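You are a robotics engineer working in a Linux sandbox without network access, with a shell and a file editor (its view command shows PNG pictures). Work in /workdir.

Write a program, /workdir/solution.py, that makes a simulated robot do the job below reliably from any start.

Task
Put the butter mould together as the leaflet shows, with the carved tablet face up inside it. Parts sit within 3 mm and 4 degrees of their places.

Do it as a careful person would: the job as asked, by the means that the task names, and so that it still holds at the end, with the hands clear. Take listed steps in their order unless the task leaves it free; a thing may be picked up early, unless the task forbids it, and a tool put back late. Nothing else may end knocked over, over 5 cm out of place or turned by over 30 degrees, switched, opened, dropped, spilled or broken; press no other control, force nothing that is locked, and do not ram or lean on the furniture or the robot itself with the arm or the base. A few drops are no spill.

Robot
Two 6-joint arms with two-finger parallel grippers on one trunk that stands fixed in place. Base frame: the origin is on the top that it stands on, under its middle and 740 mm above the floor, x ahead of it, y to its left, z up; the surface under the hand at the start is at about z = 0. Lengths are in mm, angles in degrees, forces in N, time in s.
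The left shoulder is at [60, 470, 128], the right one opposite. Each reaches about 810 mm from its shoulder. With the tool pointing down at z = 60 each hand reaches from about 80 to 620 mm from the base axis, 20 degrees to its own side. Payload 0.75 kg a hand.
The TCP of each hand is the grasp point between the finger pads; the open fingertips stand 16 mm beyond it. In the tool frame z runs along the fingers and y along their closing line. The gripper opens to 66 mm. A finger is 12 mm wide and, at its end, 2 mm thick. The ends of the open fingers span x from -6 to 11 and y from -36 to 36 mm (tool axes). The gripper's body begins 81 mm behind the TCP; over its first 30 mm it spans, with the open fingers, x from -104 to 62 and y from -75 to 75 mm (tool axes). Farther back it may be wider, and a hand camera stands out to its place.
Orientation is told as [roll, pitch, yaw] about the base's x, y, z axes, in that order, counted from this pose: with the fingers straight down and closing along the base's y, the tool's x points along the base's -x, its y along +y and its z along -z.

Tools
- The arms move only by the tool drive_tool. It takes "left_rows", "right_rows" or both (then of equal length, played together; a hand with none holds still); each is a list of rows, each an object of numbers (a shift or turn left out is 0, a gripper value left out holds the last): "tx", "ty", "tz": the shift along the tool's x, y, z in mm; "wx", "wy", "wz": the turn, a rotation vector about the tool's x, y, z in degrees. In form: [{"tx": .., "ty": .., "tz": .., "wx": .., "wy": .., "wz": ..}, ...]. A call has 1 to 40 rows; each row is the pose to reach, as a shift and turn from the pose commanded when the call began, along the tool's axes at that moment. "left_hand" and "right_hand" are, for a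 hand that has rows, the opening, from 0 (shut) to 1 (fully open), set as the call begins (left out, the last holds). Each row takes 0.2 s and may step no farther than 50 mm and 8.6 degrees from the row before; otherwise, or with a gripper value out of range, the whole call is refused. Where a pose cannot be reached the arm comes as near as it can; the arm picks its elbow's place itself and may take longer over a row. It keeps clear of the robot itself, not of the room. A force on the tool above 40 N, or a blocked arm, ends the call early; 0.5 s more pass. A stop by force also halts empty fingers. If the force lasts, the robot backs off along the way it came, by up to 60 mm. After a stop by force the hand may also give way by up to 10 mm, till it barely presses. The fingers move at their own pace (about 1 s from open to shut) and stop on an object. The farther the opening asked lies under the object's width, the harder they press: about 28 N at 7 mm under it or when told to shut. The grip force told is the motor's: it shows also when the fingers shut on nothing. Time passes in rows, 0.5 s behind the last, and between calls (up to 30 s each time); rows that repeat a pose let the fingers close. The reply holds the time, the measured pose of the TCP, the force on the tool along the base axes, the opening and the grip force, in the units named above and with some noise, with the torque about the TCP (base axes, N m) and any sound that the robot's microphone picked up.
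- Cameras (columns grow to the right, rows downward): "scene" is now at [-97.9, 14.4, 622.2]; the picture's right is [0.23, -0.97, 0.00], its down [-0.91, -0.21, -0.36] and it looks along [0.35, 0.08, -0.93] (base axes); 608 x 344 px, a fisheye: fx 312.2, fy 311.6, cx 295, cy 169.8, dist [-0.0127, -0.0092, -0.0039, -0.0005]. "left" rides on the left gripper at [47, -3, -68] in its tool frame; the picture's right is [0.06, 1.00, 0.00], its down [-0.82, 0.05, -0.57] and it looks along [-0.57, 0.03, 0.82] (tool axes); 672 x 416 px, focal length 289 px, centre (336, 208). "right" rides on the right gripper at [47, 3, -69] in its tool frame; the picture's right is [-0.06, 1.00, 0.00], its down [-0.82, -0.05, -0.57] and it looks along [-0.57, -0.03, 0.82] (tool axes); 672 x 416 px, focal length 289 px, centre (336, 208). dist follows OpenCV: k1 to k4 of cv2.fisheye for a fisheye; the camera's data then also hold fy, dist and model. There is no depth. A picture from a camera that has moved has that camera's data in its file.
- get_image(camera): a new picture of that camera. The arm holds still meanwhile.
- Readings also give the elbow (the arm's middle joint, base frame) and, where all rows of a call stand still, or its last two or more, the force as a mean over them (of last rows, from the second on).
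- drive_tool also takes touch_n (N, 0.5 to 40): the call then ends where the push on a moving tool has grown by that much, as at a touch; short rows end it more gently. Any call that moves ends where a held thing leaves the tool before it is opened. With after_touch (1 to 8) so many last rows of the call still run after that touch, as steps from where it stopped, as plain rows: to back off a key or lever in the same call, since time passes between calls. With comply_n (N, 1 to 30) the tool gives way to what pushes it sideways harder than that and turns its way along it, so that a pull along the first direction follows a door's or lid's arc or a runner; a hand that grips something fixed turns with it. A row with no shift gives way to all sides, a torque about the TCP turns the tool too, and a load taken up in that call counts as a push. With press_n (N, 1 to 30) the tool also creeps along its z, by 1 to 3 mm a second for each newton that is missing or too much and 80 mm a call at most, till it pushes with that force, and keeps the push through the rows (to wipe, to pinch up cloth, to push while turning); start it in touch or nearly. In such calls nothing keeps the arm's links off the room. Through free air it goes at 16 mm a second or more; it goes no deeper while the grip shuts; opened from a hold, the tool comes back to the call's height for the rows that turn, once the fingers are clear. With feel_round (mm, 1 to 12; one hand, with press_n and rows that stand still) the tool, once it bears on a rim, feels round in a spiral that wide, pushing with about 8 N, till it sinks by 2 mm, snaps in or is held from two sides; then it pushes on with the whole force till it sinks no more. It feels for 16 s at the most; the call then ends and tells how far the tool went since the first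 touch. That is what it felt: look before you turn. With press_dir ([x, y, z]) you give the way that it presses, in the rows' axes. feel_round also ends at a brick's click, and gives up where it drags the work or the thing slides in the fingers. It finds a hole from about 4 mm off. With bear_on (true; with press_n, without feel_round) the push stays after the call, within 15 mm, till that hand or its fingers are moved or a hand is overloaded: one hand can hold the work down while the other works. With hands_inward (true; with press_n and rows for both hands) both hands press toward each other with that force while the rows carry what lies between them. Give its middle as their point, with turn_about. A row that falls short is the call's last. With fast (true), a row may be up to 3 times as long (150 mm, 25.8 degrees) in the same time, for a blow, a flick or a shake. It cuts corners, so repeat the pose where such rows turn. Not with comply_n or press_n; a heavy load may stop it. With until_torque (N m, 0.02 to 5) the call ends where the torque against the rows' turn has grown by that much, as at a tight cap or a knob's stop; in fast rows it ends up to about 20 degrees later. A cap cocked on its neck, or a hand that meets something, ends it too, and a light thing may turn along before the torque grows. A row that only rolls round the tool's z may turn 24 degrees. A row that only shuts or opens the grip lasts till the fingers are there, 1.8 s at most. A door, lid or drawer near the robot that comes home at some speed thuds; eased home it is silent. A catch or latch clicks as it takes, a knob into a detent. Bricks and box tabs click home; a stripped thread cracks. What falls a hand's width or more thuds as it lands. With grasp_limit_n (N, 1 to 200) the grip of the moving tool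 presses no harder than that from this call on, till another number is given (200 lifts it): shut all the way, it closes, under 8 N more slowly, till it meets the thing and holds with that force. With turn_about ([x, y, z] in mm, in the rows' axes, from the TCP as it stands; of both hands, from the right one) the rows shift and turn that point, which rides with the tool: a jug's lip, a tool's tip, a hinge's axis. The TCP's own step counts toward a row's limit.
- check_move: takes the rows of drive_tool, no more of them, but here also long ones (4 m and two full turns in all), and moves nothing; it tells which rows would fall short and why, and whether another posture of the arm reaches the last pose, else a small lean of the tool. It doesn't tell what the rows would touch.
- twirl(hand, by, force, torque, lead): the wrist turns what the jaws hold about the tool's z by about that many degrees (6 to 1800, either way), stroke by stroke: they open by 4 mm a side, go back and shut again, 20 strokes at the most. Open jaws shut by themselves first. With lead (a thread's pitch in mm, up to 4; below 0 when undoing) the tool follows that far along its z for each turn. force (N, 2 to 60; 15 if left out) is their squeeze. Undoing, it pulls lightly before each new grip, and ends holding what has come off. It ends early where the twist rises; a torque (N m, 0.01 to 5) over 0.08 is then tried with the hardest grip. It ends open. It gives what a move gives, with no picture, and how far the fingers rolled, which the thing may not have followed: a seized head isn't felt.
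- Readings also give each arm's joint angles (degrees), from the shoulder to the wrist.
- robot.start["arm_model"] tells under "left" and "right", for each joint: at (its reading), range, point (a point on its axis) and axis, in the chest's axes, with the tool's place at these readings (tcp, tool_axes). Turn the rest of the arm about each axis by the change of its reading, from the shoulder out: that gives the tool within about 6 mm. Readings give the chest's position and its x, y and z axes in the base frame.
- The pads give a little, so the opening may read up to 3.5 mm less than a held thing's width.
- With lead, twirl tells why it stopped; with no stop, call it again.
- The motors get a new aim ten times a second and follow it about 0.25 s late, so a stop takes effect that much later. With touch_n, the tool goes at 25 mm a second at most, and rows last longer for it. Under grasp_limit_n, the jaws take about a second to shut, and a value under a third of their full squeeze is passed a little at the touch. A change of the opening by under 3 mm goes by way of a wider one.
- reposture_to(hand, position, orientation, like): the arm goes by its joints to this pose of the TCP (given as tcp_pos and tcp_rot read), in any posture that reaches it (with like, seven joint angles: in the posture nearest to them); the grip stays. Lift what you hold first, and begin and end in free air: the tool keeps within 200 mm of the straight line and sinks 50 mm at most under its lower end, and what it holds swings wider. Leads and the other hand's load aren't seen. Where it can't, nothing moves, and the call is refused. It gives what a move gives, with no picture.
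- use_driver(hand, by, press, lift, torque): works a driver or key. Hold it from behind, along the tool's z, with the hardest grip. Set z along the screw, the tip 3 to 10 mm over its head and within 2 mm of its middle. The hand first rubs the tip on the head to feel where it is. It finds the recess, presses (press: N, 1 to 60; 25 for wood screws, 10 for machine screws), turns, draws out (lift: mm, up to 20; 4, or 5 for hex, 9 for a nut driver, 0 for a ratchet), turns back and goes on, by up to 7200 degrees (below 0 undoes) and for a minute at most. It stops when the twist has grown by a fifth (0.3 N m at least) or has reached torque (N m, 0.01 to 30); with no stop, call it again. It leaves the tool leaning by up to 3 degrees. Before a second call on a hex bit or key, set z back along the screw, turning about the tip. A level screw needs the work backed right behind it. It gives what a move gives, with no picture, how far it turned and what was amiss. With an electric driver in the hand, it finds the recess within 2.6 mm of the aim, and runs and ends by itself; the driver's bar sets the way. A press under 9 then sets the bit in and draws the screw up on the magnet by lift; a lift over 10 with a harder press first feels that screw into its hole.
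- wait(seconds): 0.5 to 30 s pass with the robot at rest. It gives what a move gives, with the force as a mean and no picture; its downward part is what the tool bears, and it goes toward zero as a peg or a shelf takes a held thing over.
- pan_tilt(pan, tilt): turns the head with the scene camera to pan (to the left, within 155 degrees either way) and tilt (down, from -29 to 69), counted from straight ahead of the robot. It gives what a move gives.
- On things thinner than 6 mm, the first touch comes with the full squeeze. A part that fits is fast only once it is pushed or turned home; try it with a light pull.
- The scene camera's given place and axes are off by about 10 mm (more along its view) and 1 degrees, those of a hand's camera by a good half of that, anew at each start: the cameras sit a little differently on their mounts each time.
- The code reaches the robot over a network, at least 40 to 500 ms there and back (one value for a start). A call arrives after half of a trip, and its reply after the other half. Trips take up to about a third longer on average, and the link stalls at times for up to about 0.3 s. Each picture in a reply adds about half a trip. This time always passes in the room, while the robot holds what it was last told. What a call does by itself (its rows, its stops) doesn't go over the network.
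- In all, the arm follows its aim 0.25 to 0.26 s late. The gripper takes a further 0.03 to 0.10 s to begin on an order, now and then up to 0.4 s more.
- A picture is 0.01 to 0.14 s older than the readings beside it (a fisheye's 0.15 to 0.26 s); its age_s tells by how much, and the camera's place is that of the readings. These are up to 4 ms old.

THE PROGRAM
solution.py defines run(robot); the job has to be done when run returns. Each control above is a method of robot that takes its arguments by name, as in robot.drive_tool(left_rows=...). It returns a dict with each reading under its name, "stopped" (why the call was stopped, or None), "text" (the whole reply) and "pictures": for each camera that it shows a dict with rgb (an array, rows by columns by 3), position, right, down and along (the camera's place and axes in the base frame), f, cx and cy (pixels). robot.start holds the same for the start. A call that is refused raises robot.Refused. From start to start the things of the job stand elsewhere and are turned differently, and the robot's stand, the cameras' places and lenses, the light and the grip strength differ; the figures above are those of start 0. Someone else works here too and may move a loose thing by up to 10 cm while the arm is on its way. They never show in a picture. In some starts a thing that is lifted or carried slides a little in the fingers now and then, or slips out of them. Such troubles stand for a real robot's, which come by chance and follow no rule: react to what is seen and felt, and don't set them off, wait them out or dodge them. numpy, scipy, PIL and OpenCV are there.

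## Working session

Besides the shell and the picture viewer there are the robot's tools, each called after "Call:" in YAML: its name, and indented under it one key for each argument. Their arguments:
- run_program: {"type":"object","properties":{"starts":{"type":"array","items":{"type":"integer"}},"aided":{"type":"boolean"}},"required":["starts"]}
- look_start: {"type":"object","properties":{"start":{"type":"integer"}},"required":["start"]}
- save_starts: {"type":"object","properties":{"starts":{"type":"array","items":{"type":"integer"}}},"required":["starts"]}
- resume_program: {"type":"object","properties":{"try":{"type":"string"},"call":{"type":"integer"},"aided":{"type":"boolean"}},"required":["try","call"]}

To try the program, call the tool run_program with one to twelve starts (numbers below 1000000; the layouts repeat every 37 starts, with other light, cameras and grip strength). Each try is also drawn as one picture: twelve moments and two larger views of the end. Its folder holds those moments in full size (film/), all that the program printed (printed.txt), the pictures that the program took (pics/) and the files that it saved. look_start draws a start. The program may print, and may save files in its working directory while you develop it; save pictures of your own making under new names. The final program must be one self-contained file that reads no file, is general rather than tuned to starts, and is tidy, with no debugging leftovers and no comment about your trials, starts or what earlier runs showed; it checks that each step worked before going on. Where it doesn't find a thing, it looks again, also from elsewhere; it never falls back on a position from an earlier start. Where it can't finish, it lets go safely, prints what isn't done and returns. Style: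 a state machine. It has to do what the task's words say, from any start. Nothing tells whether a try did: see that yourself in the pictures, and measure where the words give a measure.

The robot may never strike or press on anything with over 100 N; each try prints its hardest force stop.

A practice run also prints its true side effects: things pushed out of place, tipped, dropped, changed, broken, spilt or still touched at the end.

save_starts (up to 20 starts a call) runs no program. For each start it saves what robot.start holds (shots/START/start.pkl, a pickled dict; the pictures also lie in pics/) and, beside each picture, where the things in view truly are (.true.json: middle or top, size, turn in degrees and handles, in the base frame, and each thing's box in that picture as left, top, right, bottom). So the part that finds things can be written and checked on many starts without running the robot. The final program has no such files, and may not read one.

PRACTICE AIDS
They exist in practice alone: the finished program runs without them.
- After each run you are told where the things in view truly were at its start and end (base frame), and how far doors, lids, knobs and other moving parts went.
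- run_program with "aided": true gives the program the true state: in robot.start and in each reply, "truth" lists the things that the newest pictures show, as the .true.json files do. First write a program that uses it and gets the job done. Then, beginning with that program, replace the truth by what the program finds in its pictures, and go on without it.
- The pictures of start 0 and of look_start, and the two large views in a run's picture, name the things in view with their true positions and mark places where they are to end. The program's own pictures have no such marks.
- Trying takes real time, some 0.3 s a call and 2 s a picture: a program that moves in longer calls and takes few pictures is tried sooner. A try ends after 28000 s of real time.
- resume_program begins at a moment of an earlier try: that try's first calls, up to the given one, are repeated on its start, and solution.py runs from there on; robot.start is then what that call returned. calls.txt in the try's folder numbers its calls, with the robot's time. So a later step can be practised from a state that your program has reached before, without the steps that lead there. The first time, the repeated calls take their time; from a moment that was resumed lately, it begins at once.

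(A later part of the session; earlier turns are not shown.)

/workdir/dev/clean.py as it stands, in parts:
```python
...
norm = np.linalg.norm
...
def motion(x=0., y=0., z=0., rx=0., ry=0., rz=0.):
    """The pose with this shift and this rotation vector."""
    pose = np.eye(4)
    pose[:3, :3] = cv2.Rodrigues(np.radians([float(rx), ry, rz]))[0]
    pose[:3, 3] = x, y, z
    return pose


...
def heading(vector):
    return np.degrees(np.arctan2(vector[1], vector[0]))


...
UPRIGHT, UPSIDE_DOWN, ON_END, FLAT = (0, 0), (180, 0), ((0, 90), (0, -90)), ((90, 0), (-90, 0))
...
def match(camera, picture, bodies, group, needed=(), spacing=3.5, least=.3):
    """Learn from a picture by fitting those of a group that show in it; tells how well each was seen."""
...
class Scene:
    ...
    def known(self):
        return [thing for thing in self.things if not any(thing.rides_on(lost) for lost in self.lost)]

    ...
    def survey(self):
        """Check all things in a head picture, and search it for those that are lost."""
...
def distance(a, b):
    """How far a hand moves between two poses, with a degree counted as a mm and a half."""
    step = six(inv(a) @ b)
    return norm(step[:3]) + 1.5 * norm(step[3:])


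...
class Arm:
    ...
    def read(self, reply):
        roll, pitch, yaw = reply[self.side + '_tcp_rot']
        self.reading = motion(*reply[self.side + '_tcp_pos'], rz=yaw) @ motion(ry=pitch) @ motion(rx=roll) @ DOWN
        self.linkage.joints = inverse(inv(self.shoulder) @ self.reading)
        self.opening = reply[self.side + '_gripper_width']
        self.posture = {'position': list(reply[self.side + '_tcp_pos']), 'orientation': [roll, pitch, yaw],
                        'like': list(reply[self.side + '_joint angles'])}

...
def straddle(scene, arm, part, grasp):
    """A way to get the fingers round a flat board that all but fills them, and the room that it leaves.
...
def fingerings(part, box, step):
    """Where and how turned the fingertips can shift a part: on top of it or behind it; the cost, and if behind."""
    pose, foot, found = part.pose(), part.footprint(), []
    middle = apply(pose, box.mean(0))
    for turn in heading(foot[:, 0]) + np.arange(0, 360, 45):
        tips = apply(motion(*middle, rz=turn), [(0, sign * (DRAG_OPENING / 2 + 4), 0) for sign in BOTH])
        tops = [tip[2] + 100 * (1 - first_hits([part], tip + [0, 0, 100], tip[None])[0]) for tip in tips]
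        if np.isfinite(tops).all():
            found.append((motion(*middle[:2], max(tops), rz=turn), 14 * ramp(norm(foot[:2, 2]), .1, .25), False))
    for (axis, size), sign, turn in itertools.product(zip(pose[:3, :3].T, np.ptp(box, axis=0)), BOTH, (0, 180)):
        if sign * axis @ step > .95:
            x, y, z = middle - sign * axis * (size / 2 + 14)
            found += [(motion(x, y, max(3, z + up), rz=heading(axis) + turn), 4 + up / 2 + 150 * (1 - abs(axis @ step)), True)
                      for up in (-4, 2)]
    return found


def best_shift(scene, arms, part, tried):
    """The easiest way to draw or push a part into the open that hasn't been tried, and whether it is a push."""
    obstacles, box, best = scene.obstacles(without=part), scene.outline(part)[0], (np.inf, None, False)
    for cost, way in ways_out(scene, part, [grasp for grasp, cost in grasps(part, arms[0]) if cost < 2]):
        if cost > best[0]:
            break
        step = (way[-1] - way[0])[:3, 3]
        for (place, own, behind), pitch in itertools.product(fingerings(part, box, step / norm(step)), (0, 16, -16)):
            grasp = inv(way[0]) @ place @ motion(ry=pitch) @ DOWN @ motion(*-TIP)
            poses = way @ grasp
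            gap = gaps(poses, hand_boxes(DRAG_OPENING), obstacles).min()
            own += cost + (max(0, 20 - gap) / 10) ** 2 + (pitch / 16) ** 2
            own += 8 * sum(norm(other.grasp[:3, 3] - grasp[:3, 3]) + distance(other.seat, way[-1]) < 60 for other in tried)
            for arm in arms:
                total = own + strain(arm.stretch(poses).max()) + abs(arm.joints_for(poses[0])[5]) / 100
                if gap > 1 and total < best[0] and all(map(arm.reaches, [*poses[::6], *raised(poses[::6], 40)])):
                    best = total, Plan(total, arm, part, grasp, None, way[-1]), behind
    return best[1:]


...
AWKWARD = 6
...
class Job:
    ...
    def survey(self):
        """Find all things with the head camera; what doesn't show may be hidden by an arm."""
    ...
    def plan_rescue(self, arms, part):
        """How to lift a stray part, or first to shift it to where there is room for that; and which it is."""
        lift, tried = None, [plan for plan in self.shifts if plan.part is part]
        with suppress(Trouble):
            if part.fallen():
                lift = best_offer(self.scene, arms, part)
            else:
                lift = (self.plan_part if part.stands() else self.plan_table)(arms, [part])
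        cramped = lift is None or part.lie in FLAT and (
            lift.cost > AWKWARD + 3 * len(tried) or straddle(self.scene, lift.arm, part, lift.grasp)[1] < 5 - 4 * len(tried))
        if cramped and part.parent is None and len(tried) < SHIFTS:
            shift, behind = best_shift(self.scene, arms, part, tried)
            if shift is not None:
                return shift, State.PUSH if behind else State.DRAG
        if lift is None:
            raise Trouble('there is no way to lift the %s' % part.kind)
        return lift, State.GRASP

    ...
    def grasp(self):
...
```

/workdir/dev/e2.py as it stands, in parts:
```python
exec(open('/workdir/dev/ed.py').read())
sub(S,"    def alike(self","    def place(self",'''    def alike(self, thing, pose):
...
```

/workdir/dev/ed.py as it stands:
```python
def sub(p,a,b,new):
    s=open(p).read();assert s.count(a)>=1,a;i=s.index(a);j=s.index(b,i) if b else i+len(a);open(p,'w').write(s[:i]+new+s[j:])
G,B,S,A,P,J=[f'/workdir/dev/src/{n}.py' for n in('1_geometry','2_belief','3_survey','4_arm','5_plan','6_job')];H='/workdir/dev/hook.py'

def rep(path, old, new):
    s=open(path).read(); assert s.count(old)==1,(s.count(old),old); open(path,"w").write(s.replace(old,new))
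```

```bash
cd /workdir; cat dev/src/3_survey.py dev/src/3_survey_relief.py; cat dev/build.sh; cat dev/x2.py; awk 'length>120{print FILENAME": "FNR": "length}' dev/src/*.py; python3 -m pyflakes --version; python3 -m pycodestyle --version
```

```text
# ---------------------------------------------------------------- finding things with the head camera

GRID = 3.
GRID_X, GRID_Y = np.arange(-140, 780, GRID), np.arange(-750, 750, GRID)
LEAFLET_SLOPE = 20


class Survey:
    """A picture laid onto level planes, where the footprints of things are searched."""

    def __init__(self, camera, picture):
        self.camera, self.picture, self.planes, self.maps = camera, picture, {}, {}
        table = ramp(picture.warmth, -.06, -.12) * ramp(picture.light, 25, 45)
        _, labels, stats, _ = cv2.connectedComponentsWithStats((table > .5).astype(np.uint8))
        large = np.isin(labels, 1 + np.flatnonzero(stats[1:, cv2.CC_STAT_AREA] > 1500))
        level = np.median(picture.rgb[large][:, 1])
        tone = picture.rgb[..., 1] / level
        blue = (picture.rgb[..., 1] - picture.rgb[..., 2]) / (picture.rgb[..., 1] + picture.rgb[..., 2] + 10)
        wood = np.maximum(ramp(picture.warmth, -.03, .07) * ramp(blue, .04, .11), ramp(picture.warmth, .08, .14))
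        self.cues = {'wood': wood, 'table': table, 'dark': wood * (1 - .6 * ramp(tone, .5, .8)),
                     'light': wood * (.4 + .6 * ramp(tone, .3, .55)),
                     'paper': ramp(tone, .7, 1.) * ramp(abs(picture.warmth - .02), .12, .07) * ramp(blue, .16, .11)}
        top = cv2.convexHull(cv2.findNonZero(large.astype(np.uint8)))
        self.free = cv2.fillConvexPoly(np.zeros_like(wood), top, 1.) * ~picture.mask

    def plane(self, image, height):
        if height not in self.planes:
            x, y = np.meshgrid(GRID_X, GRID_Y, indexing='ij')
            pixels = self.camera.project(np.stack([x, y, np.full_like(x, height)], -1))
            self.planes[height] = (pixels - .5).astype(np.float32)
        return cv2.remap(image.astype(np.float32), self.planes[height], None, cv2.INTER_LINEAR)

    def layer(self, cue, height):
        if (cue, height) not in self.maps:
            self.maps[cue, height] = self.plane(self.cues[cue] * self.free, height)
        return self.maps[cue, height]

    def strike_out(self, pose, boxes):
        """Leave what these boxes cover out of later searches."""
        for box in boxes:
            corners = self.camera.project(apply(pose, corners_of(box)))
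            cv2.fillConvexPoly(self.free, cv2.convexHull(np.rint(corners - .5).astype(np.int32)), 0.)
        self.maps.clear()

    @staticmethod
    def best_place(terms, where, yaws):
        """The place and turn with the highest score; a term is a map, points on it and a weight."""
        def scores(places):
            cos, sin = np.cos(np.radians(places[:, 2:])), np.sin(np.radians(places[:, 2:]))
            total = 0
            for image, points, weight in terms:
                x = (places[:, :1] + cos * points[:, 0] - sin * points[:, 1] - GRID_X[0]) / GRID
                y = (places[:, 1:2] + sin * points[:, 0] + cos * points[:, 1] - GRID_Y[0]) / GRID
                total = total + weight * sample(image, np.stack([y, x], -1) + .5).mean(1)
            return total

        cells = np.argwhere(where[::2, ::2]) * 2 * GRID + [GRID_X[0], GRID_Y[0]]
        if not len(cells):
            return 0., np.zeros(3)
        cells = cells[::1 + len(cells) // 8000]
        places = [np.c_[cells, np.full(len(cells), yaw)] for yaw in yaws]
        order = np.argsort(-np.concatenate([scores(batch) for batch in places]))
        places = np.concatenate(places)[order[:40]]
        for step in (3, 1.5, .75):
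            places = (places[:, None] + step * np.array(list(itertools.product((-1, 0, 1), repeat=3)))).reshape(-1, 3)
            score = scores(places)
            order = np.argsort(-score)
            places = places[order[:20]]
        return score[order[0]], places[0]

    def find(self, boxes, dark, yaw):
        """The score and pose of the likeliest wooden thing made of these boxes, within a quarter turn of a yaw."""
        terms = []
        for low, high in boxes:
            x, y = (np.linspace(a + 2, b - 2, int(np.clip((b - a) / 10, 2, 9))) for a, b in zip(low[:2], high[:2]))
            image = np.minimum(self.layer('wood', low[2]), self.layer('dark' if dark else 'light', high[2]))
            terms.append((image, np.array(list(itertools.product(x, y))), 1 / len(boxes)))
        low, high = boxes[:, 0].min(0) - [5, 5, 0], boxes[:, 1].max(0) + [5, 5, 0]
        ring = [(x, y) for x in np.linspace(low[0], high[0], 10) for y in (low[1], high[1])]
        ring += [(x, y) for y in np.linspace(low[1], high[1], 7)[1:-1] for x in (low[0], high[0])]
        terms.append((np.minimum(self.layer('wood', low[2]), self.layer('wood', high[2])), np.array(ring), -1))
        score, place = self.best_place(terms, terms[0][0] > .3, yaw + np.arange(-85, 90, 10))
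        return score, planar(*place)

    def spots(self):
        """Where wood shows that hasn't been struck out, the largest patch first."""
        wood = cv2.erode(self.layer('wood', 15), np.ones((3, 3))) > .5
        _, _, stats, centres = cv2.connectedComponentsWithStats(wood.astype(np.uint8))
        largest = 1 + np.argsort(-stats[1:, cv2.CC_STAT_AREA])[:2]
        return list(centres[largest, ::-1] * GRID + [GRID_X[0], GRID_Y[0]])

    def find_leaflet(self):
        """The score and pose of the leaflet's near bottom edge; its x points away from the robot."""
        paper, table = self.plane(self.cues['paper'], 0), self.plane(self.cues['table'], 0)
        along = np.linspace(-200, 200, 21)
        terms = [(paper, np.array([(x, y) for x in (5, 12, 40) for y in along]), 1),
                 (paper, np.array([(x, y) for x in (-6, -25) for y in along]), -.5),
                 (table, np.array([(x, y) for x in (-6, -25) for y in along]), .2),
                 (table, np.array([(x, s * y) for x in (5, 20) for y in (222, 240) for s in BOTH]), .4)]
        near_table = cv2.dilate(table, np.ones((7, 7))) > .5
        score, place = self.best_place(terms, (paper > .4) & near_table & (GRID_X > 100)[:, None], range(-45, 46, 3))
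        return score / 1.6, planar(*place)


LEAFLET_FACE = motion(ry=LEAFLET_SLOPE)
TRUNK = [block(100, 100, 0, 50), block(72, 72, 50, 75), block(52, 52, 75, 110)]
ARM_FOOT = [block(170, 170, 0, 6), block(120, 120, 0, 70), block(105, 105, 0, 170), block(110, 90, 0, 45, x=-115)]
FIXTURES = [placed_boxes(np.eye(4), TRUNK), placed_boxes(motion(z=100, ry=-22), [block(42, 42, 0, 500)]),
            placed_boxes(motion(60, 470), ARM_FOOT), placed_boxes(motion(60, -470), ARM_FOOT)]


class Scene:
    """All things on the table, as far as they have been found. Strays are parts that may lie any way up."""

    def __init__(self, robot, belief):
        self.robot, self.belief = robot, belief
        robot.pan_tilt(pan=0, tilt=63)
        picture = robot.get_image(camera='scene')['pictures']['scene']
        self.camera = Camera(belief, None, camera_pose(picture), (8, 8, 12, .9, .9, .9), picture)
        self.leaflet = Frame(belief, None, np.eye(4), ON_TABLE)
        self.things = [Body(belief, kind, None, np.eye(4), ON_TABLE)
                       for kind in ('base', 'side holder', 'end holder', 'rammer', 'tablet', 'clamp', 'clamp')]
        self.lost, self.strays, self.spots = set(self.things) | {self.leaflet}, set(), []
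        for holder in self.things[1:3]:
            kind, seats = RACKS[holder.kind]
            self.things += [Body(belief, kind, holder, seat, (1, 1, .2, 1, .1, .5)) for seat in seats]
        self.base = self.things[0]

    def all(self, kind):
        return [thing for thing in self.things if thing.kind == kind]

    def known(self):
        return [thing for thing in self.things if not any(thing.rides_on(lost) for lost in self.lost)]

    def missed(self):
        return [thing.kind for thing in self.things if thing not in self.known() and thing.kind not in RACKS]

    def obstacles(self, without=None, beside=None):
        """The boxes of all but one thing, and but the frame named beside it with all that it carries."""
        sets = [placed_boxes(thing.pose(), thing.shape.hulls) for thing in self.known()
                if thing is not without and not thing.rides_on(beside)]
        if self.leaflet not in self.lost:
            sets.append(placed_boxes(self.leaflet.pose() @ LEAFLET_FACE, [[[0, -215, 0], [170, 215, 283]]]))
        return join_boxes(sets + FIXTURES)

    def outline(self, thing):
        """The boxes that a thing and what stands in it show from afar."""
        boxes = [block(105, 14, LEG_HEIGHT, 46) if thing.kind == 'clamp' else thing.shape.blocks[0]]
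        for other in self.things:
            if other.parent is thing and other.kind in ('side', 'end'):
                boxes.append(np.sort(apply(other.value, other.shape.bounds), 0).round())
        return np.array(boxes)

    def survey(self):
        """Check all things in a head picture, and search it for those that are lost."""
        survey = Survey(self.camera, Picture(self.robot.get_image(camera='scene')['pictures']['scene']['rgb']))
        score, pose = survey.find_leaflet()
        if score > .55 and (self.leaflet in self.lost or norm((pose - self.leaflet.pose())[:2, 3]) > 20):
            self.leaflet.attach(None, pose, ON_TABLE)
            self.camera.tie(self.leaflet, 5)
            self.lost.discard(self.leaflet)
        # While something is lost, another thing may have been taken for it.
        self.confirm(survey, self.things, .65 if self.lost - self.strays else .55)
        self.search(survey)

    def search(self, survey):
        """Look for the lost things that should be standing on the table, the plainest first."""
        def guess(thing):
            return survey.find(self.outline(thing), thing.shape.dark, heading(thing.pose()[:, 0]))

        if self.leaflet not in self.lost:
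            survey.strike_out(self.leaflet.pose() @ LEAFLET_FACE, [[[0, -215, 0], [10, 215, 283]]])
        for thing in self.known():
            survey.strike_out(thing.pose(), thing.shape.hulls)
        hints = {thing: thing.pose() for thing in self.things if thing in self.lost - self.strays}
        for thing in sorted(hints, key=lambda thing: -guess(thing)[0]):
            score, pose = guess(thing)
            if score > (.25 if thing.kind in BOARDS else .5) \
                    and self.place(survey.camera, survey.picture, thing, [pose], .5):
                survey.strike_out(thing.pose(), self.outline(thing))
        if hints:
            self.confirm(survey, hints, .55)
        for thing in self.lost.intersection(hints):
            thing.value = hints[thing]
        self.spots = survey.spots()

    def alike(self, thing, pose):
        """The poses above the table at which a thing fills much the same room as at this one.

        Only the edges of a side or a clamp tell its top from its bottom; other things count as right side up if they can.
        """
        middle = motion(*self.outline(thing)[0].mean(0))
        corners = np.concatenate([corners_of(box) for box in thing.shape.hulls])
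        turns = itertools.product((0, 90) if thing.kind == 'end' else (0,), (0, 180), (0, 180))
        poses = [pose @ middle @ motion(ry=ry) @ motion(rx=rx) @ motion(rz=rz) @ inv(middle) for ry, rx, rz in turns]
        lowest = np.array([apply(pose, corners)[:, 2].min() for pose in poses])
        poses = list(itertools.compress(poses, lowest > min(lowest.max(), 0) - 4))
        return poses if thing.kind in ('side', 'clamp') else [pose for pose in poses if pose[2, 2] >= 0] or poses

    def place(self, camera, picture, thing, poses, least):
        """Put a thing at that of the poses which fits a picture best; tells whether any fits."""
        def assume(pose):
            thing.lay(pose)
            camera.tie(thing, 8 if thing is self.base and len(group) > 1 else 3)

        def merit(pose):
            assume(pose)
            sight = pooled(match(camera, picture, self.known(), group, group, spacing=2, least=0), thing)
            self.belief.restore(before)
            return sight.share * (sight.count >= 20)

        group, before = [body for body in self.things if body.rides_on(thing)], self.belief.snapshot()
        self.lost.discard(thing)
        merits = [merit(pose) for pose in poses]
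        if max(merits, default=0) > least:
            assume(poses[np.argmax(merits + .03 * np.array(poses)[:, 2, 2])])
        else:
            self.lose(thing)
        return thing not in self.lost

    def lose(self, thing, stray=False):
        """Keep no more of a thing's pose than a hint where to look for it."""
        thing.attach(None, thing.pose(), ON_TABLE)
        self.lost.add(thing)
        if stray:
            self.strays.add(thing)

    def confirm(self, survey, things, least):
        """Count as lost those of the things on the table that should show in a picture, but don't."""
        if self.known():
            sights = match(survey.camera, survey.picture, self.known(), self.known(), self.known(), spacing=2, least=.45)
            for thing in things:
                if thing.parent is None and pooled(sights, thing).count >= 20 and pooled(sights, thing).share < least:
                    self.lose(thing)


# ---------------------------------------------------------------- finding a dropped part with a hand camera

HEIGHTS = np.arange(0., 140, 2)


def grain(picture):
    return (picture.light - cv2.GaussianBlur(picture.light, (0, 0), 3)) * ~picture.mask


class Relief:
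    """The surface that pictures from a few places close together agree on, as seen in the last of them."""

    def __init__(self, camera, views):
        self.camera, (eye, picture) = camera, views[-1]
        self.back, size = inv(eye), picture.light.shape
        plane = (np.moveaxis(np.indices(size)[::-1], 0, -1) + .5 - camera.centre) / camera.scale()
        rays = np.dstack([plane, np.ones(size)]) @ eye[:3, :3].T
        own, marks = grain(picture), np.array([(200, 100), (400, 100), (200, 300), (400, 300)])

        def depth(height, ray):
            return (eye[2, 3] - height) / np.maximum(-ray[..., 2], .2)

        def likeness(pose, other, height):
            ray = rays[marks[:, 1], marks[:, 0]]
            pixels = camera.pixels(apply(inv(pose), eye[:3, 3] + ray * depth(height, ray)[:, None])) - .5
            other = cv2.warpPerspective(other, cv2.getPerspectiveTransform(*np.float32([pixels, marks])), size[::-1])
            both, first, second = (cv2.blur(product, (9, 9)) for product in (own * other, own * own, other * other))
            return both / np.sqrt(first * second + .02)

        others = [(pose, grain(other)) for pose, other in views[:-1]]
        scores = np.array([np.min([likeness(*other, height) for other in others], 0) for height in HEIGHTS])
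        wood = (picture.warmth > .02) & (scores.max(0) > .65) & ~picture.mask
        table = (picture.warmth < -.08) & (picture.light > 40) & ~picture.mask
        self.free = depth(HEIGHTS[scores.argmax(0)] * wood, rays) * (wood | table)
        self.points = (eye[:3, 3] + rays * self.free[..., None])[wood & (self.free < 380)]

    def locate(self, box, obstacles):
        """The pose of a box that covers most of the surface that the obstacles don't explain, or None."""
        random = np.random.default_rng(0)
        points = random.permutation(self.points[self.points[:, 2] > 5])[:6000]
        spots = np.tile(np.eye(4), (len(points), 1, 1))
        spots[:, :3, 3] = points
        points = points[gaps(spots, [np.zeros((2, 3))], obstacles) > 4][:250]
        if len(points) < 25:
            return None
        half = np.ptp(box, axis=0) / 2
        probes = np.array(list(itertools.product(*(np.linspace(1 - h, h - 1, int(2 + h / 12)) for h in half))))
        turns = Rotation.random(6000, random_state=0)
        places = random.choice(points, 6000) + turns.apply(random.uniform(-half, half, (6000, 3)))
        for width in np.geomspace(7, 1.8, 20):
            axes = turns.as_matrix()
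            off = (abs((points - places[:, None]) @ axes) - half).max(-1)
            inside = probes @ axes.transpose(0, 2, 1) + places[:, None]
            local = apply(self.back, inside)
            free = sample(self.free.astype(np.float32), self.camera.pixels(local))
            wrong = np.maximum(ramp(free - local[..., 2], 3, 3 + 2 * width), ramp(-inside[..., 2], 1, 1 + 2 * width))
            cover = agreement(off, 1, width).mean(1)
            best = np.argsort(-cover * (1 - wrong.mean(1)) ** 2)[:120].repeat(15)
            spread = random.normal(0, width, (2, len(best), 3)) * random.random((len(best), 1))
            spread[:, ::15] = 0
            turns, places = turns[best] * Rotation.from_rotvec(spread[0] / half.max()), places[best] + spread[1]
        return motion(*places[0], *turns[0].as_rotvec(degrees=True)) @ motion(*-np.mean(box, 0))
#!/bin/bash
cd /workdir; cat dev/src/[1-9]_*.py > dev/clean.py
if [ "$1" = clean ]; then cp dev/clean.py solution.py; else cat dev/clean.py dev/hook.py $1 > solution.py; fi
python3 -m py_compile solution.py && wc -l solution.py

# dev only: lets go of boards on the way, to practise what follows a slip
import random as _random
_rng=_random.Random(int(time.time()*1e6)+os.getpid());DEV['drops']=set(_rng.sample(DROP_STEPS if 'DROP_STEPS' in globals() else range(1,7),3))
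_travel=Arm.travel
def travel(self,goal,margin=CLEARANCE,opening=None):
    j=DEV['job']
    if DEV.get('state')=='carry' and self.held is not None and len(j.placed) in DEV['drops'] and self.held.kind!='base':
        DEV['drops'].discard(len(j.placed));poses=self.route(goal,28.,margin);k=_rng.randrange(1,max(2,len(poses)))
        self.follow(poses[:k]);part=self.held;at=part.pose()[:3,3].round()
        self.play([inverse(inv(self.shoulder)@self.command)]*3,self.held_width+8);self.set_fingers(0)
        DEV['dropped']=(part.kind,at);dlog('DROP',part.kind,k,len(poses),at)
        self.follow(poses[k-1:k])
    _travel(self,goal,margin,opening)
Arm.travel=travel
_survey=Scene.survey
def survey(self):
    _survey(self)
    if DEV.get('dropped'):
        kind,at=DEV.pop('dropped');c=[t for t in DEV['truth'] or [] if NAMES[t['name']]==kind]
        s=f"DROPPED {kind} from {at[2]:.0f}: "+' / '.join(f"{t['centre']} tilt {t['tilt']} z {t['foot_top_z']}" for t in sorted(c,key=lambda t:-t['tilt'])[:1])+f" lost {len(self.lost)}"
        dlog(s);print(f"{DEV['clock']:.0f}s",s.replace('.0',''))
Scene.survey=survey
dev/src/3_survey.py: 192: 122
dev/src/3_survey.py: 233: 121
dev/src/5_plan.py: 278: 126
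dev/src/5_plan.py: 295: 123
dev/src/6_job.py: 275: 125
python3.13: No module named pyflakes
python3.13: No module named pycodestyle
```

```bash
cd /workdir; python3 - <<'E'
exec(open('/workdir/dev/ed.py').read())
rep(S,"""        Only the edges of a side or a clamp tell its top from its bottom; other things count as right side up if they can.
""","""        Only a side's or a clamp's edges tell its top from its bottom; other things count as right side up if they can.
""")
rep(S,"""        if self.known():
            sights = match(survey.camera, survey.picture, self.known(), self.known(), self.known(), spacing=2, least=.45)
""","""        known = self.known()
        if known:
            sights = match(survey.camera, survey.picture, known, known, known, spacing=2, least=.45)
""")
rep(P,"""            found += [(motion(x, y, max(3, z + up), rz=heading(axis) + turn), 4 + up / 2 + 150 * (1 - abs(axis @ step)), True)
                      for up in (-4, 2)]
""","""            cost = 4 + 150 * (1 - abs(axis @ step))
            found += [(motion(x, y, max(3, z + up), rz=heading(axis) + turn), cost + up / 2, True) for up in (-4, 2)]
""")
rep(P,"""            own += 8 * sum(norm(other.grasp[:3, 3] - grasp[:3, 3]) + distance(other.seat, way[-1]) < 60 for other in tried)
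""","""            own += 8 * sum(norm((old.grasp - grasp)[:3, 3]) + distance(old.seat, way[-1]) < 60 for old in tried)
""")
rep(J,"""        cramped = lift is None or part.lie in FLAT and (
            lift.cost > AWKWARD + 3 * len(tried) or straddle(self.scene, lift.arm, part, lift.grasp)[1] < 5 - 4 * len(tried))
""","""        cramped = lift is None
        if lift is not None and part.lie in FLAT:
            _, room = straddle(self.scene, lift.arm, part, lift.grasp)
            cramped = lift.cost > AWKWARD + 3 * len(tried) or room < 5 - 4 * len(tried)
""")
E
awk 'length>120{print FILENAME": "FNR": "length}' dev/src/*.py; dev/build.sh dev/x2.py
python3 - <<'E'
import ast,collections,re
src=open('/workdir/dev/clean.py').read();t=ast.parse(src)
words=collections.Counter(re.findall(r'[A-Za-z_]\w*',src))
defs=[n.name for n in ast.walk(t) if isinstance(n,(ast.FunctionDef,ast.ClassDef))]+[n.id for n in ast.walk(t) if isinstance(n,ast.Name) and isinstance(n.ctx,ast.Store)]+[n.attr for n in ast.walk(t) if isinstance(n,ast.Attribute) and isinstance(n.ctx,ast.Store)]
print('once:',sorted({d for d in defs if words[d]<2}))
for f in ast.walk(t):
    if isinstance(f,ast.FunctionDef):
        st={n.id for n in ast.walk(f) if isinstance(n,ast.Name) and isinstance(n.ctx,ast.Store)}|{a.arg for a in f.args.args}
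        ld={n.id for n in ast.walk(f) if isinstance(n,ast.Name) and isinstance(n.ctx,ast.Load)}
        u=st-ld-{'_','self'}
        if u: print(f.name,u)
E
OMP_NUM_THREADS=1 timeout 500 python3 dev/dry.py 0 1 2>&1 | tail -5 | cut -c1-200
```

```text
2537 solution.py
once: ['check', 'drag', 'enter', 'finish', 'inspect', 'lift_out', 'prepare', 'put_down', 'release', 'retreat', 'set_down', 'take_over']
0 OK bT0 t1 s2 s2 e0 e1 c1 c1 r3 | check_move x5
```

Call:
run_program:
  starts: [124,132,151,133,137,138,140,141,142,143,144,145]
  aided: true

```text
start 124: the program ran to its end; ended at 1059 s after 425 calls; force stops 0; side effects: none; picture: runs/039_start124/film.png
truly, at the start (base frame, mm): butter mould base middle [328.0, -98.0, 14.0], turned 119.0 degrees; carved tablet middle [321.0, -496.0, 9.0], turned -21.0 degrees; grooved side middle [173.0, 242.0, 38.0], turned -76.0 degrees; end board middle [492.0, 242.0, 34.0], turned -105.0 degrees; wooden clamp middle [92.0, -131.0, 23.0], turned 41.0 degrees; grooved side middle [227.0, 256.0, 38.0], turned -76.0 degrees; end board middle [467.0, 149.0, 34.0], turned -105.0 degrees; wooden clamp middle [413.0, -308.0, 23.0], turned 11.0 degrees; butter rammer middle [298.0, -351.0, 32.0], turned -50.0 degrees; leaflet middle [589.0, -135.0, 133.0], turned -88.0 degrees; end holder middle [479.0, 195.0, 8.0], turned -105.0 degrees; side holder middle [200.0, 249.0, 8.0], turned -76.0 degrees
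truly, at the end (base frame, mm): butter mould base middle [219.0, -12.0, 14.0], turned 165.0 degrees; carved tablet middle [219.0, -12.0, 30.0], turned -15.0 degrees; grooved side middle [211.0, -44.0, 51.0], turned -15.0 degrees; end board middle [168.0, 2.0, 55.0], turned -105.0 degrees; wooden clamp middle [92.0, -131.0, 23.0], turned 41.0 degrees; grooved side middle [228.0, 20.0, 51.0], turned 165.0 degrees; end board middle [446.0, 74.0, 14.0], turned -125.0 degrees; wooden clamp middle [413.0, -308.0, 23.0], turned 11.0 degrees; butter rammer middle [298.0, -351.0, 32.0], turned -50.0 degrees; side holder middle [199.0, 252.0, 8.0], turned -76.0 degrees
243s CARRY side the side slipped from the fingers
253s DROPPED side from 73: [211, -44, 51] tilt 0 z [19, 83] lost 1
294s SEARCH side the side is not where it was seen
542s CARRY end the end slipped from the fingers
552s DROPPED end from 115: [461, 83, 15] tilt 90 z [0, 30] lost 1
602s INSPECT end it is not clear how the end lies
667s INSPECT end it is not clear how the end lies
731s INSPECT end it is not clear how the end lies
795s INSPECT end it is not clear how the end lies
860s INSPECT end it is not clear how the end lies
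925s INSPECT end it is not clear how the end lies
Not in place: end, clamp, clamp, rammer (it is not clear how the end lies).
checks 10 cpu 332 real 2304

start 132: the program ran to its end; ended at 741 s after 255 calls; force stops 0; side effects: none; picture: runs/039_start132/film.png
truly, at the start (base frame, mm): butter mould base middle [338.0, -22.0, 14.0], turned 95.0 degrees; carved tablet middle [225.0, -302.0, 9.0], turned 70.0 degrees; grooved side middle [127.0, 254.0, 38.0], turned -95.0 degrees; end board middle [315.0, 354.0, 34.0], turned -89.0 degrees; wooden clamp middle [256.0, -420.0, 23.0], turned -62.0 degrees; grooved side middle [182.0, 248.0, 38.0], turned -95.0 degrees; end board middle [316.0, 258.0, 34.0], turned -89.0 degrees; wooden clamp middle [358.0, -246.0, 23.0], turned -139.0 degrees; butter rammer middle [186.0, -56.0, 32.0], turned -104.0 degrees; end holder middle [316.0, 306.0, 8.0], turned -89.0 degrees; leaflet middle [568.0, 5.0, 133.0], turned -95.0 degrees; side holder middle [154.0, 251.0, 8.0], turned -95.0 degrees
truly, at the end (base frame, mm): butter mould base middle [312.0, 36.0, 14.0], turned 135.0 degrees; carved tablet middle [312.0, 35.0, 30.0], turned 135.0 degrees; grooved side middle [336.0, 60.0, 51.0], turned 135.0 degrees; end board middle [224.0, 125.0, 28.0], turned -166.0 degrees; wooden clamp middle [256.0, -420.0, 23.0], turned -62.0 degrees; grooved side middle [289.0, 13.0, 51.0], turned -45.0 degrees; end board middle [322.0, 259.0, 34.0], turned -89.0 degrees; wooden clamp middle [358.0, -246.0, 23.0], turned -139.0 degrees; butter rammer middle [186.0, -56.0, 32.0], turned -104.0 degrees; end holder middle [316.0, 306.0, 8.0], turned -89.0 degrees; side holder middle [154.0, 252.0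, 8.0], turned -95.0 degrees
183s CARRY side the side slipped from the fingers
192s DROPPED side from 111: [290, 12, 44] tilt 71 z [26, 61] lost 1
526s CARRY end the end slipped from the fingers
536s DROPPED end from 117: [224, 125, 28] tilt 101 z [15, 42] lost 1
558s CHOOSE end there is no way to lift the end
558s CHOOSE end there is no way to lift the end
558s CHOOSE end there is no way to lift the end
558s CHOOSE end there is no way to lift the end
558s CHOOSE end there is no way to lift the end
558s CHOOSE end there is no way to lift the end
558s CHOOSE end there is no way to lift the end
Not in place: end, end, clamp, clamp, rammer (there is no way to lift the end).
checks 16 cpu 357 real 1739

start 151: the program ran to its end; ended at 1917 s after 820 calls; force stops 0; side effects: none; picture: runs/039_start151/film.png
truly, at the start (base frame, mm): butter mould base middle [136.0, -249.0, 14.0], turned 88.0 degrees; carved tablet middle [139.0, 35.0, 9.0], turned 135.0 degrees; grooved side middle [174.0, 230.0, 38.0], turned -74.0 degrees; end board middle [340.0, 238.0, 34.0], turned -55.0 degrees; wooden clamp middle [296.0, -275.0, 23.0], turned 86.0 degrees; grooved side middle [227.0, 246.0, 38.0], turned -74.0 degrees; end board middle [395.0, 159.0, 34.0], turned -55.0 degrees; wooden clamp middle [216.0, -476.0, 23.0], turned 16.0 degrees; butter rammer middle [309.0, -138.0, 32.0], turned -11.0 degrees; end holder middle [368.0, 198.0, 8.0], turned -55.0 degrees; side holder middle [200.0, 238.0, 8.0], turned -74.0 degrees; leaflet middle [598.0, -103.0, 133.0], turned -91.0 degrees
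truly, at the end (base frame, mm): butter mould base middle [340.0, 7.0, 14.0], turned 163.0 degrees; carved tablet middle [340.0, 7.0, 30.0], turned -17.0 degrees; grooved side middle [349.0, 39.0, 51.0], turned 163.0 degrees; end board middle [287.0, 22.0, 55.0], turned -107.0 degrees; wooden clamp middle [268.0, 29.0, 76.0], turned 163.0 degrees; grooved side middle [329.0, -25.0, 51.0], turned -17.0 degrees; end board middle [391.0, -9.0, 55.0], turned -107.0 degrees; wooden clamp middle [410.0, -15.0, 76.0], turned -17.0 degrees; butter rammer middle [338.0, 6.0, 97.0], turned -17.0 degrees; side holder middle [201.0, 238.0, 8.0], turned -74.0 degrees
217s CARRY side the side slipped from the fingers
227s DROPPED side from 111: [136, 219, 18] tilt 107 z [0, 36] lost 1
243s SEARCH side the side is not where it was seen
444s CARRY side the side slipped from the fingers
454s DROPPED side from 148: [137, -51, 7] tilt 90 z [0, 14] lost 1
656s SEARCH side not found: side
1164s CARRY end the end slipped from the fingers
1173s DROPPED end from 115: [355, 140, 14] tilt 110 z [-1, 29] lost 1
1500s CHECK end the side does not sit right
The butter mould is together.
checks 103 cpu 350 real 3411

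start 133: the program ran to its end; ended at 934 s after 461 calls; force stops 0; side effects: none; picture: runs/039_start133/film.png
truly, at the start (base frame, mm): butter mould base middle [194.0, -17.0, 14.0], turned 96.0 degrees; carved tablet middle [37.0, -205.0, 9.0], turned -146.0 degrees; grooved side middle [123.0, 270.0, 38.0], turned -62.0 degrees; end board middle [347.0, 339.0, 34.0], turned -71.0 degrees; wooden clamp middle [174.0, -258.0, 23.0], turned -46.0 degrees; grooved side middle [172.0, 296.0, 38.0], turned -62.0 degrees; end board middle [379.0, 249.0, 34.0], turned -71.0 degrees; wooden clamp middle [354.0, -418.0, 23.0], turned 65.0 degrees; butter rammer middle [340.0, -219.0, 32.0], turned 176.0 degrees; end holder middle [363.0, 294.0, 8.0], turned -71.0 degrees; side holder middle [147.0, 283.0, 8.0], turned -62.0 degrees; leaflet middle [601.0, 39.0, 133.0], turned -92.0 degrees
truly, at the end (base frame, mm): butter mould base middle [194.0, -19.0, 14.0], turned 96.0 degrees; carved tablet middle [194.0, -18.0, 30.0], turned -84.0 degrees; grooved side middle [161.0, -23.0, 51.0], turned -84.0 degrees; end board middle [188.0, 34.0, 55.0], turned -174.0 degrees; wooden clamp middle [186.0, 55.0, 76.0], turned 96.0 degrees; grooved side middle [227.0, -16.0, 51.0], turned 96.0 degrees; end board middle [200.0, -72.0, 55.0], turned 6.0 degrees; wooden clamp middle [202.0, -92.0, 76.0], turned 96.0 degrees; butter rammer middle [193.0, -19.0, 97.0], turned -84.0 degrees; end holder middle [362.0, 295.0, 8.0], turned -70.0 degrees; side holder middle [147.0, 284.0, 8.0], turned -62.0 degrees
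123s CARRY side the side slipped from the fingers
131s DROPPED side from 110: [107, 136, 24] tilt 85 z [0, 48] lost 1
352s CARRY side the side slipped from the fingers
361s DROPPED side from 70: [144, 49, 59] tilt 0 z [27, 91] lost 1
745s CARRY clamp the clamp slipped from the fingers
754s DROPPED clamp from 51: [186, -259, 23] tilt 0 z [0, 46] lost 1
The butter mould is together.
checks 25 cpu 138 real 1998

start 137: the program ran to its end; ended at 1167 s after 555 calls; force stops 0; side effects: none; picture: runs/039_start137/film.png
truly, at the start (base frame, mm): butter mould base middle [156.0, -1.0, 14.0], turned 78.0 degrees; carved tablet middle [291.0, -188.0, 9.0], turned 23.0 degrees; grooved side middle [165.0, 289.0, 38.0], turned -91.0 degrees; end board middle [293.0, 386.0, 34.0], turned -92.0 degrees; wooden clamp middle [421.0, -264.0, 23.0], turned 25.0 degrees; grooved side middle [221.0, 288.0, 38.0], turned -91.0 degrees; end board middle [290.0, 290.0, 34.0], turned -92.0 degrees; wooden clamp middle [291.0, -368.0, 23.0], turned -30.0 degrees; butter rammer middle [377.0, -12.0, 32.0], turned 145.0 degrees; end holder middle [292.0, 338.0, 8.0], turned -92.0 degrees; side holder middle [193.0, 289.0, 8.0], turned -91.0 degrees; leaflet middle [620.0, 6.0, 133.0], turned -97.0 degrees
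truly, at the end (base frame, mm): butter mould base middle [158.0, -4.0, 14.0], turned 78.0 degrees; grooved side middle [126.0, 3.0, 51.0], turned -102.0 degrees; end board middle [147.0, -57.0, 55.0], turned 168.0 degrees; wooden clamp middle [143.0, -76.0, 76.0], turned 78.0 degrees; grooved side middle [190.0, -11.0, 51.0], turned 78.0 degrees; end board middle [170.0, 49.0, 55.0], turned 168.0 degrees; wooden clamp middle [174.0, 68.0, 76.0], turned 78.0 degrees; butter rammer middle [159.0, -5.0, 97.0], turned 78.0 degrees; end holder middle [292.0, 340.0, 8.0], turned -93.0 degrees; side holder middle [192.0, 290.0, 8.0], turned -90.0 degrees
306s CARRY end the end slipped from the fingers
315s DROPPED end from 51: [281, 388, 38] tilt 34 z [8, 68] lost 1
496s CARRY end the end slipped from the fingers
508s DROPPED end from 72: [355, 234, 30] tilt 90 z [0, 61] lost 1
754s CARRY clamp the clamp slipped from the fingers
763s DROPPED clamp from 115: [271, -128, 7] tilt 90 z [0, 14] lost 1
804s GRASP clamp the clamp slipped from the fingers
The butter mould is together.
checks 45 cpu 182 real 2358

start 138: the program ran to its end; ended at 1351 s after 476 calls; force stops 0; side effects: none; picture: runs/039_start138/film.png
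truly, at the start (base frame, mm): butter mould base middle [158.0, -9.0, 14.0], turned 102.0 degrees; carved tablet middle [93.0, -227.0, 9.0], turned 101.0 degrees; grooved side middle [91.0, 278.0, 38.0], turned -86.0 degrees; end board middle [308.0, 303.0, 34.0], turned -108.0 degrees; wooden clamp middle [462.0, -217.0, 23.0], turned -59.0 degrees; grooved side middle [147.0, 282.0, 38.0], turned -86.0 degrees; end board middle [278.0, 212.0, 34.0], turned -108.0 degrees; wooden clamp middle [249.0, -187.0, 23.0], turned -65.0 degrees; butter rammer middle [355.0, -64.0, 32.0], turned 71.0 degrees; end holder middle [293.0, 257.0, 8.0], turned -108.0 degrees; leaflet middle [529.0, 89.0, 133.0], turned -89.0 degrees; side holder middle [119.0, 280.0, 8.0], turned -86.0 degrees
truly, at the end (base frame, mm): butter mould base middle [157.0, -9.0, 14.0], turned 101.0 degrees; carved tablet middle [157.0, -9.0, 30.0], turned 101.0 degrees; grooved side middle [121.0, -16.0, 52.0], turned -79.0 degrees; end board middle [141.0, 77.0, 43.0], turned -77.0 degrees; wooden clamp middle [462.0, -217.0, 23.0], turned -59.0 degrees; grooved side middle [193.0, -1.0, 52.0], turned 101.0 degrees; end board middle [278.0, 211.0, 34.0], turned -108.0 degrees; wooden clamp middle [249.0, -187.0, 23.0], turned -65.0 degrees; butter rammer middle [355.0, -64.0, 32.0], turned 71.0 degrees; end holder middle [293.0, 257.0, 8.0], turned -108.0 degrees; side holder middle [119.0, 286.0, 8.0], turned -86.0 degrees
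44s GRASP tablet the tablet is not where it was seen
249s CARRY side the side slipped from the fingers
259s DROPPED side from 89: [188, -2, 44] tilt 70 z [26, 62] lost 1
592s CARRY end the end slipped from the fingers
604s DROPPED end from 116: [142, 58, 89] tilt 47 z [48, 131] lost 1
856s SEARCH end the end is not where it was seen
869s CHOOSE end there is no way to lift the end
869s CHOOSE end there is no way to lift the end
869s CHOOSE end there is no way to lift the end
869s CHOOSE end there is no way to lift the end
1351s SEARCH end not found: end
Not in place: end, end, clamp, clamp, rammer (not found: end).
checks 42 cpu 482 real 2796

start 140: the program ran to its end; ended at 1469 s after 649 calls; force stops 0; side effects: none; picture: runs/039_start140/film.png
truly, at the start (base frame, mm): butter mould base middle [184.0, 22.0, 14.0], turned -57.0 degrees; carved tablet middle [205.0, -247.0, 9.0], turned -163.0 degrees; grooved side middle [182.0, 280.0, 38.0], turned -87.0 degrees; end board middle [320.0, 362.0, 34.0], turned -78.0 degrees; wooden clamp middle [330.0, -378.0, 23.0], turned 38.0 degrees; grooved side middle [238.0, 284.0, 38.0], turned -87.0 degrees; end board middle [339.0, 268.0, 34.0], turned -78.0 degrees; wooden clamp middle [114.0, -155.0, 23.0], turned -69.0 degrees; butter rammer middle [354.0, -203.0, 32.0], turned -50.0 degrees; leaflet middle [564.0, 55.0, 133.0], turned -82.0 degrees; end holder middle [329.0, 315.0, 8.0], turned -78.0 degrees; side holder middle [210.0, 282.0, 8.0], turned -87.0 degrees
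truly, at the end (base frame, mm): butter mould base middle [224.0, 2.0, 14.0], turned -30.0 degrees; grooved side middle [208.0, -26.0, 51.0], turned -30.0 degrees; wooden clamp middle [288.0, -34.0, 76.0], turned 150.0 degrees; grooved side middle [240.0, 31.0, 51.0], turned 150.0 degrees; end board middle [177.0, 30.0, 55.0], turned -120.0 degrees; wooden clamp middle [160.0, 39.0, 76.0], turned -30.0 degrees; butter rammer middle [225.0, 2.0, 97.0], turned -30.0 degrees; end holder middle [331.0, 315.0, 8.0], turned -78.0 degrees; side holder middle [208.0, 289.0, 8.0], turned -89.0 degrees
76s GRASP tablet the tablet is not where it was seen
173s CARRY side the side slipped from the fingers
182s DROPPED side from 68: [223, 116, 7] tilt 90 z [0, 14] lost 1
730s CARRY end the end slipped from the fingers
739s DROPPED end from 116: [270, 274, 17] tilt 67 z [-1, 34] lost 1
1092s CARRY clamp the clamp slipped from the fingers
1101s DROPPED clamp from 118: [202, -94, 37] tilt 17 z [-1, 74] lost 1
1184s SEARCH clamp the clamp is not where it was seen
The butter mould is together.
checks 21 cpu 374 real 2971

start 141: the program ran to its end; ended at 1281 s after 525 calls; force stops 0; side effects: none; picture: runs/039_start141/film.png
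truly, at the start (base frame, mm): butter mould base middle [166.0, 45.0, 14.0], turned -74.0 degrees; carved tablet middle [348.0, 123.0, 9.0], turned 171.0 degrees; grooved side middle [262.0, 356.0, 38.0], turned -89.0 degrees; end board middle [462.0, 354.0, 34.0], turned -104.0 degrees; wooden clamp middle [328.0, -460.0, 23.0], turned 31.0 degrees; grooved side middle [318.0, 357.0, 38.0], turned -89.0 degrees; end board middle [438.0, 261.0, 34.0], turned -104.0 degrees; wooden clamp middle [354.0, 23.0, 23.0], turned -56.0 degrees; butter rammer middle [291.0, -281.0, 32.0], turned -14.0 degrees; end holder middle [450.0, 307.0, 8.0], turned -104.0 degrees; side holder middle [290.0, 356.0, 8.0], turned -89.0 degrees; leaflet middle [626.0, 1.0, 133.0], turned -94.0 degrees
truly, at the end (base frame, mm): butter mould base middle [166.0, 51.0, 14.0], turned -74.0 degrees; carved tablet middle [166.0, 51.0, 30.0], turned -74.0 degrees; grooved side middle [198.0, 60.0, 51.0], turned 106.0 degrees; end board middle [181.0, -1.0, 55.0], turned -164.0 degrees; wooden clamp middle [186.0, -20.0, 76.0], turned 106.0 degrees; grooved side middle [134.0, 42.0, 51.0], turned -74.0 degrees; end board middle [151.0, 103.0, 55.0], turned -164.0 degrees; wooden clamp middle [145.0, 122.0, 76.0], turned -74.0 degrees; butter rammer middle [165.0, 52.0, 97.0], turned 106.0 degrees; side holder middle [289.0, 357.0, 8.0], turned -89.0 degrees; end holder middle [446.0, 308.0, 8.0], turned -104.0 degrees
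43s GRASP tablet the tablet is not where it was seen
275s CARRY side the side slipped from the fingers
285s DROPPED side from 73: [214, 204, 32] tilt 0 z [0, 64] lost 1
534s CARRY end the end slipped from the fingers
543s DROPPED end from 51: [459, 355, 34] tilt 0 z [6, 62] lost 1
826s CARRY clamp the clamp slipped from the fingers
840s DROPPED clamp from 119: [212, -83, 7] tilt 90 z [0, 14] lost 1
The butter mould is together.
checks 16 cpu 278 real 2562

start 142: the program ran to its end; ended at 1153 s after 558 calls; force stops 0; side effects: none; picture: runs/039_start142/film.png
truly, at the start (base frame, mm): butter mould base middle [205.0, -64.0, 14.0], turned -102.0 degrees; carved tablet middle [146.0, -270.0, 9.0], turned 129.0 degrees; grooved side middle [136.0, 227.0, 38.0], turned -97.0 degrees; end board middle [333.0, 315.0, 34.0], turned -105.0 degrees; wooden clamp middle [424.0, -146.0, 23.0], turned 72.0 degrees; grooved side middle [192.0, 221.0, 38.0], turned -97.0 degrees; end board middle [309.0, 222.0, 34.0], turned -105.0 degrees; wooden clamp middle [460.0, -433.0, 23.0], turned -79.0 degrees; butter rammer middle [329.0, -373.0, 32.0], turned 71.0 degrees; end holder middle [321.0, 269.0, 8.0], turned -105.0 degrees; side holder middle [164.0, 224.0, 8.0], turned -97.0 degrees; leaflet middle [621.0, 53.0, 133.0], turned -90.0 degrees
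truly, at the end (base frame, mm): butter mould base middle [193.0, -7.0, 14.0], turned -179.0 degrees; carved tablet middle [194.0, -7.0, 30.0], turned -179.0 degrees; grooved side middle [194.0, -41.0, 51.0], turned 1.0 degrees; end board middle [139.0, -8.0, 55.0], turned -89.0 degrees; wooden clamp middle [119.0, -8.0, 76.0], turned -179.0 degrees; grooved side middle [193.0, 26.0, 51.0], turned -179.0 degrees; end board middle [247.0, -7.0, 55.0], turned -89.0 degrees; wooden clamp middle [267.0, -7.0, 76.0], turned -179.0 degrees; butter rammer middle [193.0, -7.0, 97.0], turned -179.0 degrees; end holder middle [319.0, 269.0, 8.0], turned -105.0 degrees
228s CARRY side the side slipped from the fingers
237s DROPPED side from 131: [187, -24, 71] tilt 0 z [39, 103] lost 1
442s CARRY end the end slipped from the fingers
450s DROPPED end from 119: [163, 90, 40] tilt 124 z [-1, 81] lost 1
800s CARRY clamp the clamp slipped from the fingers
809s DROPPED clamp from 118: [118, -145, 7] tilt 90 z [0, 14] lost 1
The butter mould is together.
checks 12 cpu 206 real 2390

start 143: the program ran to its end; ended at 1156 s after 461 calls; force stops 0; side effects: none; picture: runs/039_start143/film.png
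truly, at the start (base frame, mm): butter mould base middle [365.0, 12.0, 14.0], turned -52.0 degrees; carved tablet middle [158.0, -53.0, 9.0], turned -59.0 degrees; grooved side middle [154.0, 268.0, 38.0], turned -82.0 degrees; end board middle [367.0, 322.0, 34.0], turned -57.0 degrees; wooden clamp middle [434.0, -278.0, 23.0], turned 38.0 degrees; grooved side middle [209.0, 276.0, 38.0], turned -82.0 degrees; end board middle [419.0, 242.0, 34.0], turned -57.0 degrees; wooden clamp middle [312.0, -339.0, 23.0], turned -5.0 degrees; butter rammer middle [212.0, -229.0, 32.0], turned 160.0 degrees; end holder middle [393.0, 282.0, 8.0], turned -57.0 degrees; side holder middle [181.0, 272.0, 8.0], turned -82.0 degrees; leaflet middle [630.0, 36.0, 133.0], turned -89.0 degrees
truly, at the end (base frame, mm): butter mould base middle [274.0, 11.0, 14.0], turned -46.0 degrees; carved tablet middle [274.0, 11.0, 30.0], turned -45.0 degrees; grooved side middle [297.0, 35.0, 51.0], turned 134.0 degrees; end board middle [236.0, 50.0, 55.0], turned -136.0 degrees; wooden clamp middle [222.0, 64.0, 76.0], turned 134.0 degrees; grooved side middle [250.0, -12.0, 51.0], turned -46.0 degrees; end board middle [311.0, -27.0, 55.0], turned -136.0 degrees; wooden clamp middle [325.0, -41.0, 76.0], turned -46.0 degrees; butter rammer middle [274.0, 12.0, 97.0], turned -46.0 degrees; end holder middle [394.0, 283.0, 8.0], turned -57.0 degrees; side holder middle [181.0, 273.0, 8.0], turned -82.0 degrees
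190s CARRY side the side slipped from the fingers
200s DROPPED side from 111: [168, 93, 33] tilt 95 z [9, 56] lost 1
719s CARRY clamp the clamp slipped from the fingers
728s DROPPED clamp from 93: [429, -275, 23] tilt 0 z [0, 46] lost 1
862s CARRY clamp the clamp slipped from the fingers
877s DROPPED clamp from 135: [221, 38, 94] tilt 15 z [58, 130] lost 1
The butter mould is together.
checks 10 cpu 144 real 2363

start 144: the program ran to its end; ended at 768 s after 261 calls; force stops 0; side effects: none; picture: runs/039_start144/film.png
truly, at the start (base frame, mm): butter mould base middle [287.0, 109.0, 14.0], turned 26.0 degrees; carved tablet middle [221.0, -119.0, 9.0], turned -149.0 degrees; grooved side middle [215.0, 345.0, 38.0], turned -89.0 degrees; end board middle [372.0, 440.0, 34.0], turned -85.0 degrees; wooden clamp middle [375.0, -252.0, 23.0], turned 84.0 degrees; grooved side middle [271.0, 346.0, 38.0], turned -89.0 degrees; end board middle [380.0, 344.0, 34.0], turned -85.0 degrees; wooden clamp middle [223.0, -269.0, 23.0], turned 40.0 degrees; butter rammer middle [340.0, -369.0, 32.0], turned 15.0 degrees; end holder middle [376.0, 392.0, 8.0], turned -85.0 degrees; side holder middle [243.0, 346.0, 8.0], turned -89.0 degrees; leaflet middle [585.0, 64.0, 133.0], turned -88.0 degrees
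truly, at the end (base frame, mm): butter mould base middle [224.0, 14.0, 14.0], turned 15.0 degrees; carved tablet middle [224.0, 14.0, 30.0], turned -165.0 degrees; grooved side middle [215.0, 46.0, 51.0], turned -165.0 degrees; end board middle [372.0, 440.0, 34.0], turned -85.0 degrees; wooden clamp middle [375.0, -252.0, 23.0], turned 84.0 degrees; grooved side middle [28.0, 83.0, 32.0], turned -180.0 degrees; end board middle [380.0, 344.0, 34.0], turned -85.0 degrees; wooden clamp middle [223.0, -269.0, 23.0], turned 40.0 degrees; butter rammer middle [340.0, -369.0, 32.0], turned 15.0 degrees; end holder middle [376.0, 392.0, 8.0], turned -85.0 degrees; side holder middle [242.0, 346.0, 8.0], turned -89.0 degrees
174s CARRY side the side slipped from the fingers
182s DROPPED side from 112: [180, 132, 7] tilt 90 z [0, 14] lost 1
245s SEARCH side there is no clear way for the left arm
587s CHOOSE side there is no way to lift the side
587s CHOOSE side there is no way to lift the side
587s CHOOSE side there is no way to lift the side
587s CHOOSE side there is no way to lift the side
587s CHOOSE side there is no way to lift the side
587s CHOOSE side there is no way to lift the side
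587s CHOOSE side there is no way to lift the side
Not in place: side, end, end, clamp, clamp, rammer (there is no way to lift the side).
checks 9 cpu 661 real 2217

start 145: the program ran to its end; ended at 985 s after 490 calls; force stops 0; side effects: none; picture: runs/039_start145/film.png
truly, at the start (base frame, mm): butter mould base middle [295.0, 79.0, 14.0], turned 142.0 degrees; carved tablet middle [167.0, -115.0, 9.0], turned -127.0 degrees; grooved side middle [219.0, 328.0, 38.0], turned -65.0 degrees; end board middle [416.0, 429.0, 34.0], turned -85.0 degrees; wooden clamp middle [441.0, -211.0, 23.0], turned -136.0 degrees; grooved side middle [269.0, 352.0, 38.0], turned -65.0 degrees; end board middle [424.0, 333.0, 34.0], turned -85.0 degrees; wooden clamp middle [299.0, -415.0, 23.0], turned 109.0 degrees; butter rammer middle [379.0, -106.0, 32.0], turned -4.0 degrees; side holder middle [244.0, 340.0, 8.0], turned -65.0 degrees; leaflet middle [595.0, 89.0, 133.0], turned -83.0 degrees; end holder middle [420.0, 381.0, 8.0], turned -85.0 degrees
truly, at the end (base frame, mm): butter mould base middle [220.0, 30.0, 14.0], turned 151.0 degrees; carved tablet middle [219.0, 29.0, 30.0], turned -29.0 degrees; grooved side middle [236.0, 59.0, 51.0], turned 151.0 degrees; end board middle [173.0, 56.0, 55.0], turned -119.0 degrees; wooden clamp middle [284.0, -6.0, 76.0], turned -29.0 degrees; grooved side middle [203.0, 1.0, 51.0], turned -29.0 degrees; end board middle [267.0, 3.0, 55.0], turned -119.0 degrees; wooden clamp middle [155.0, 66.0, 76.0], turned 151.0 degrees; butter rammer middle [221.0, 30.0, 97.0], turned -29.0 degrees; end holder middle [420.0, 381.0, 8.0], turned -85.0 degrees; side holder middle [244.0, 341.0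, 8.0], turned -65.0 degrees
176s CARRY side the side slipped from the fingers
185s DROPPED side from 73: [219, 303, 48] tilt 0 z [16, 80] lost 1
331s CARRY side the side slipped from the fingers
344s DROPPED side from 51: [89, -78, 32] tilt 0 z [0, 64] lost 1
704s CARRY clamp the clamp slipped from the fingers
712s DROPPED clamp from 117: [441, -211, 23] tilt 0 z [0, 46] lost 1
924s lift out rammer
943s lift out rammer
The butter mould is together.
checks 50 cpu 156 real 2069
```

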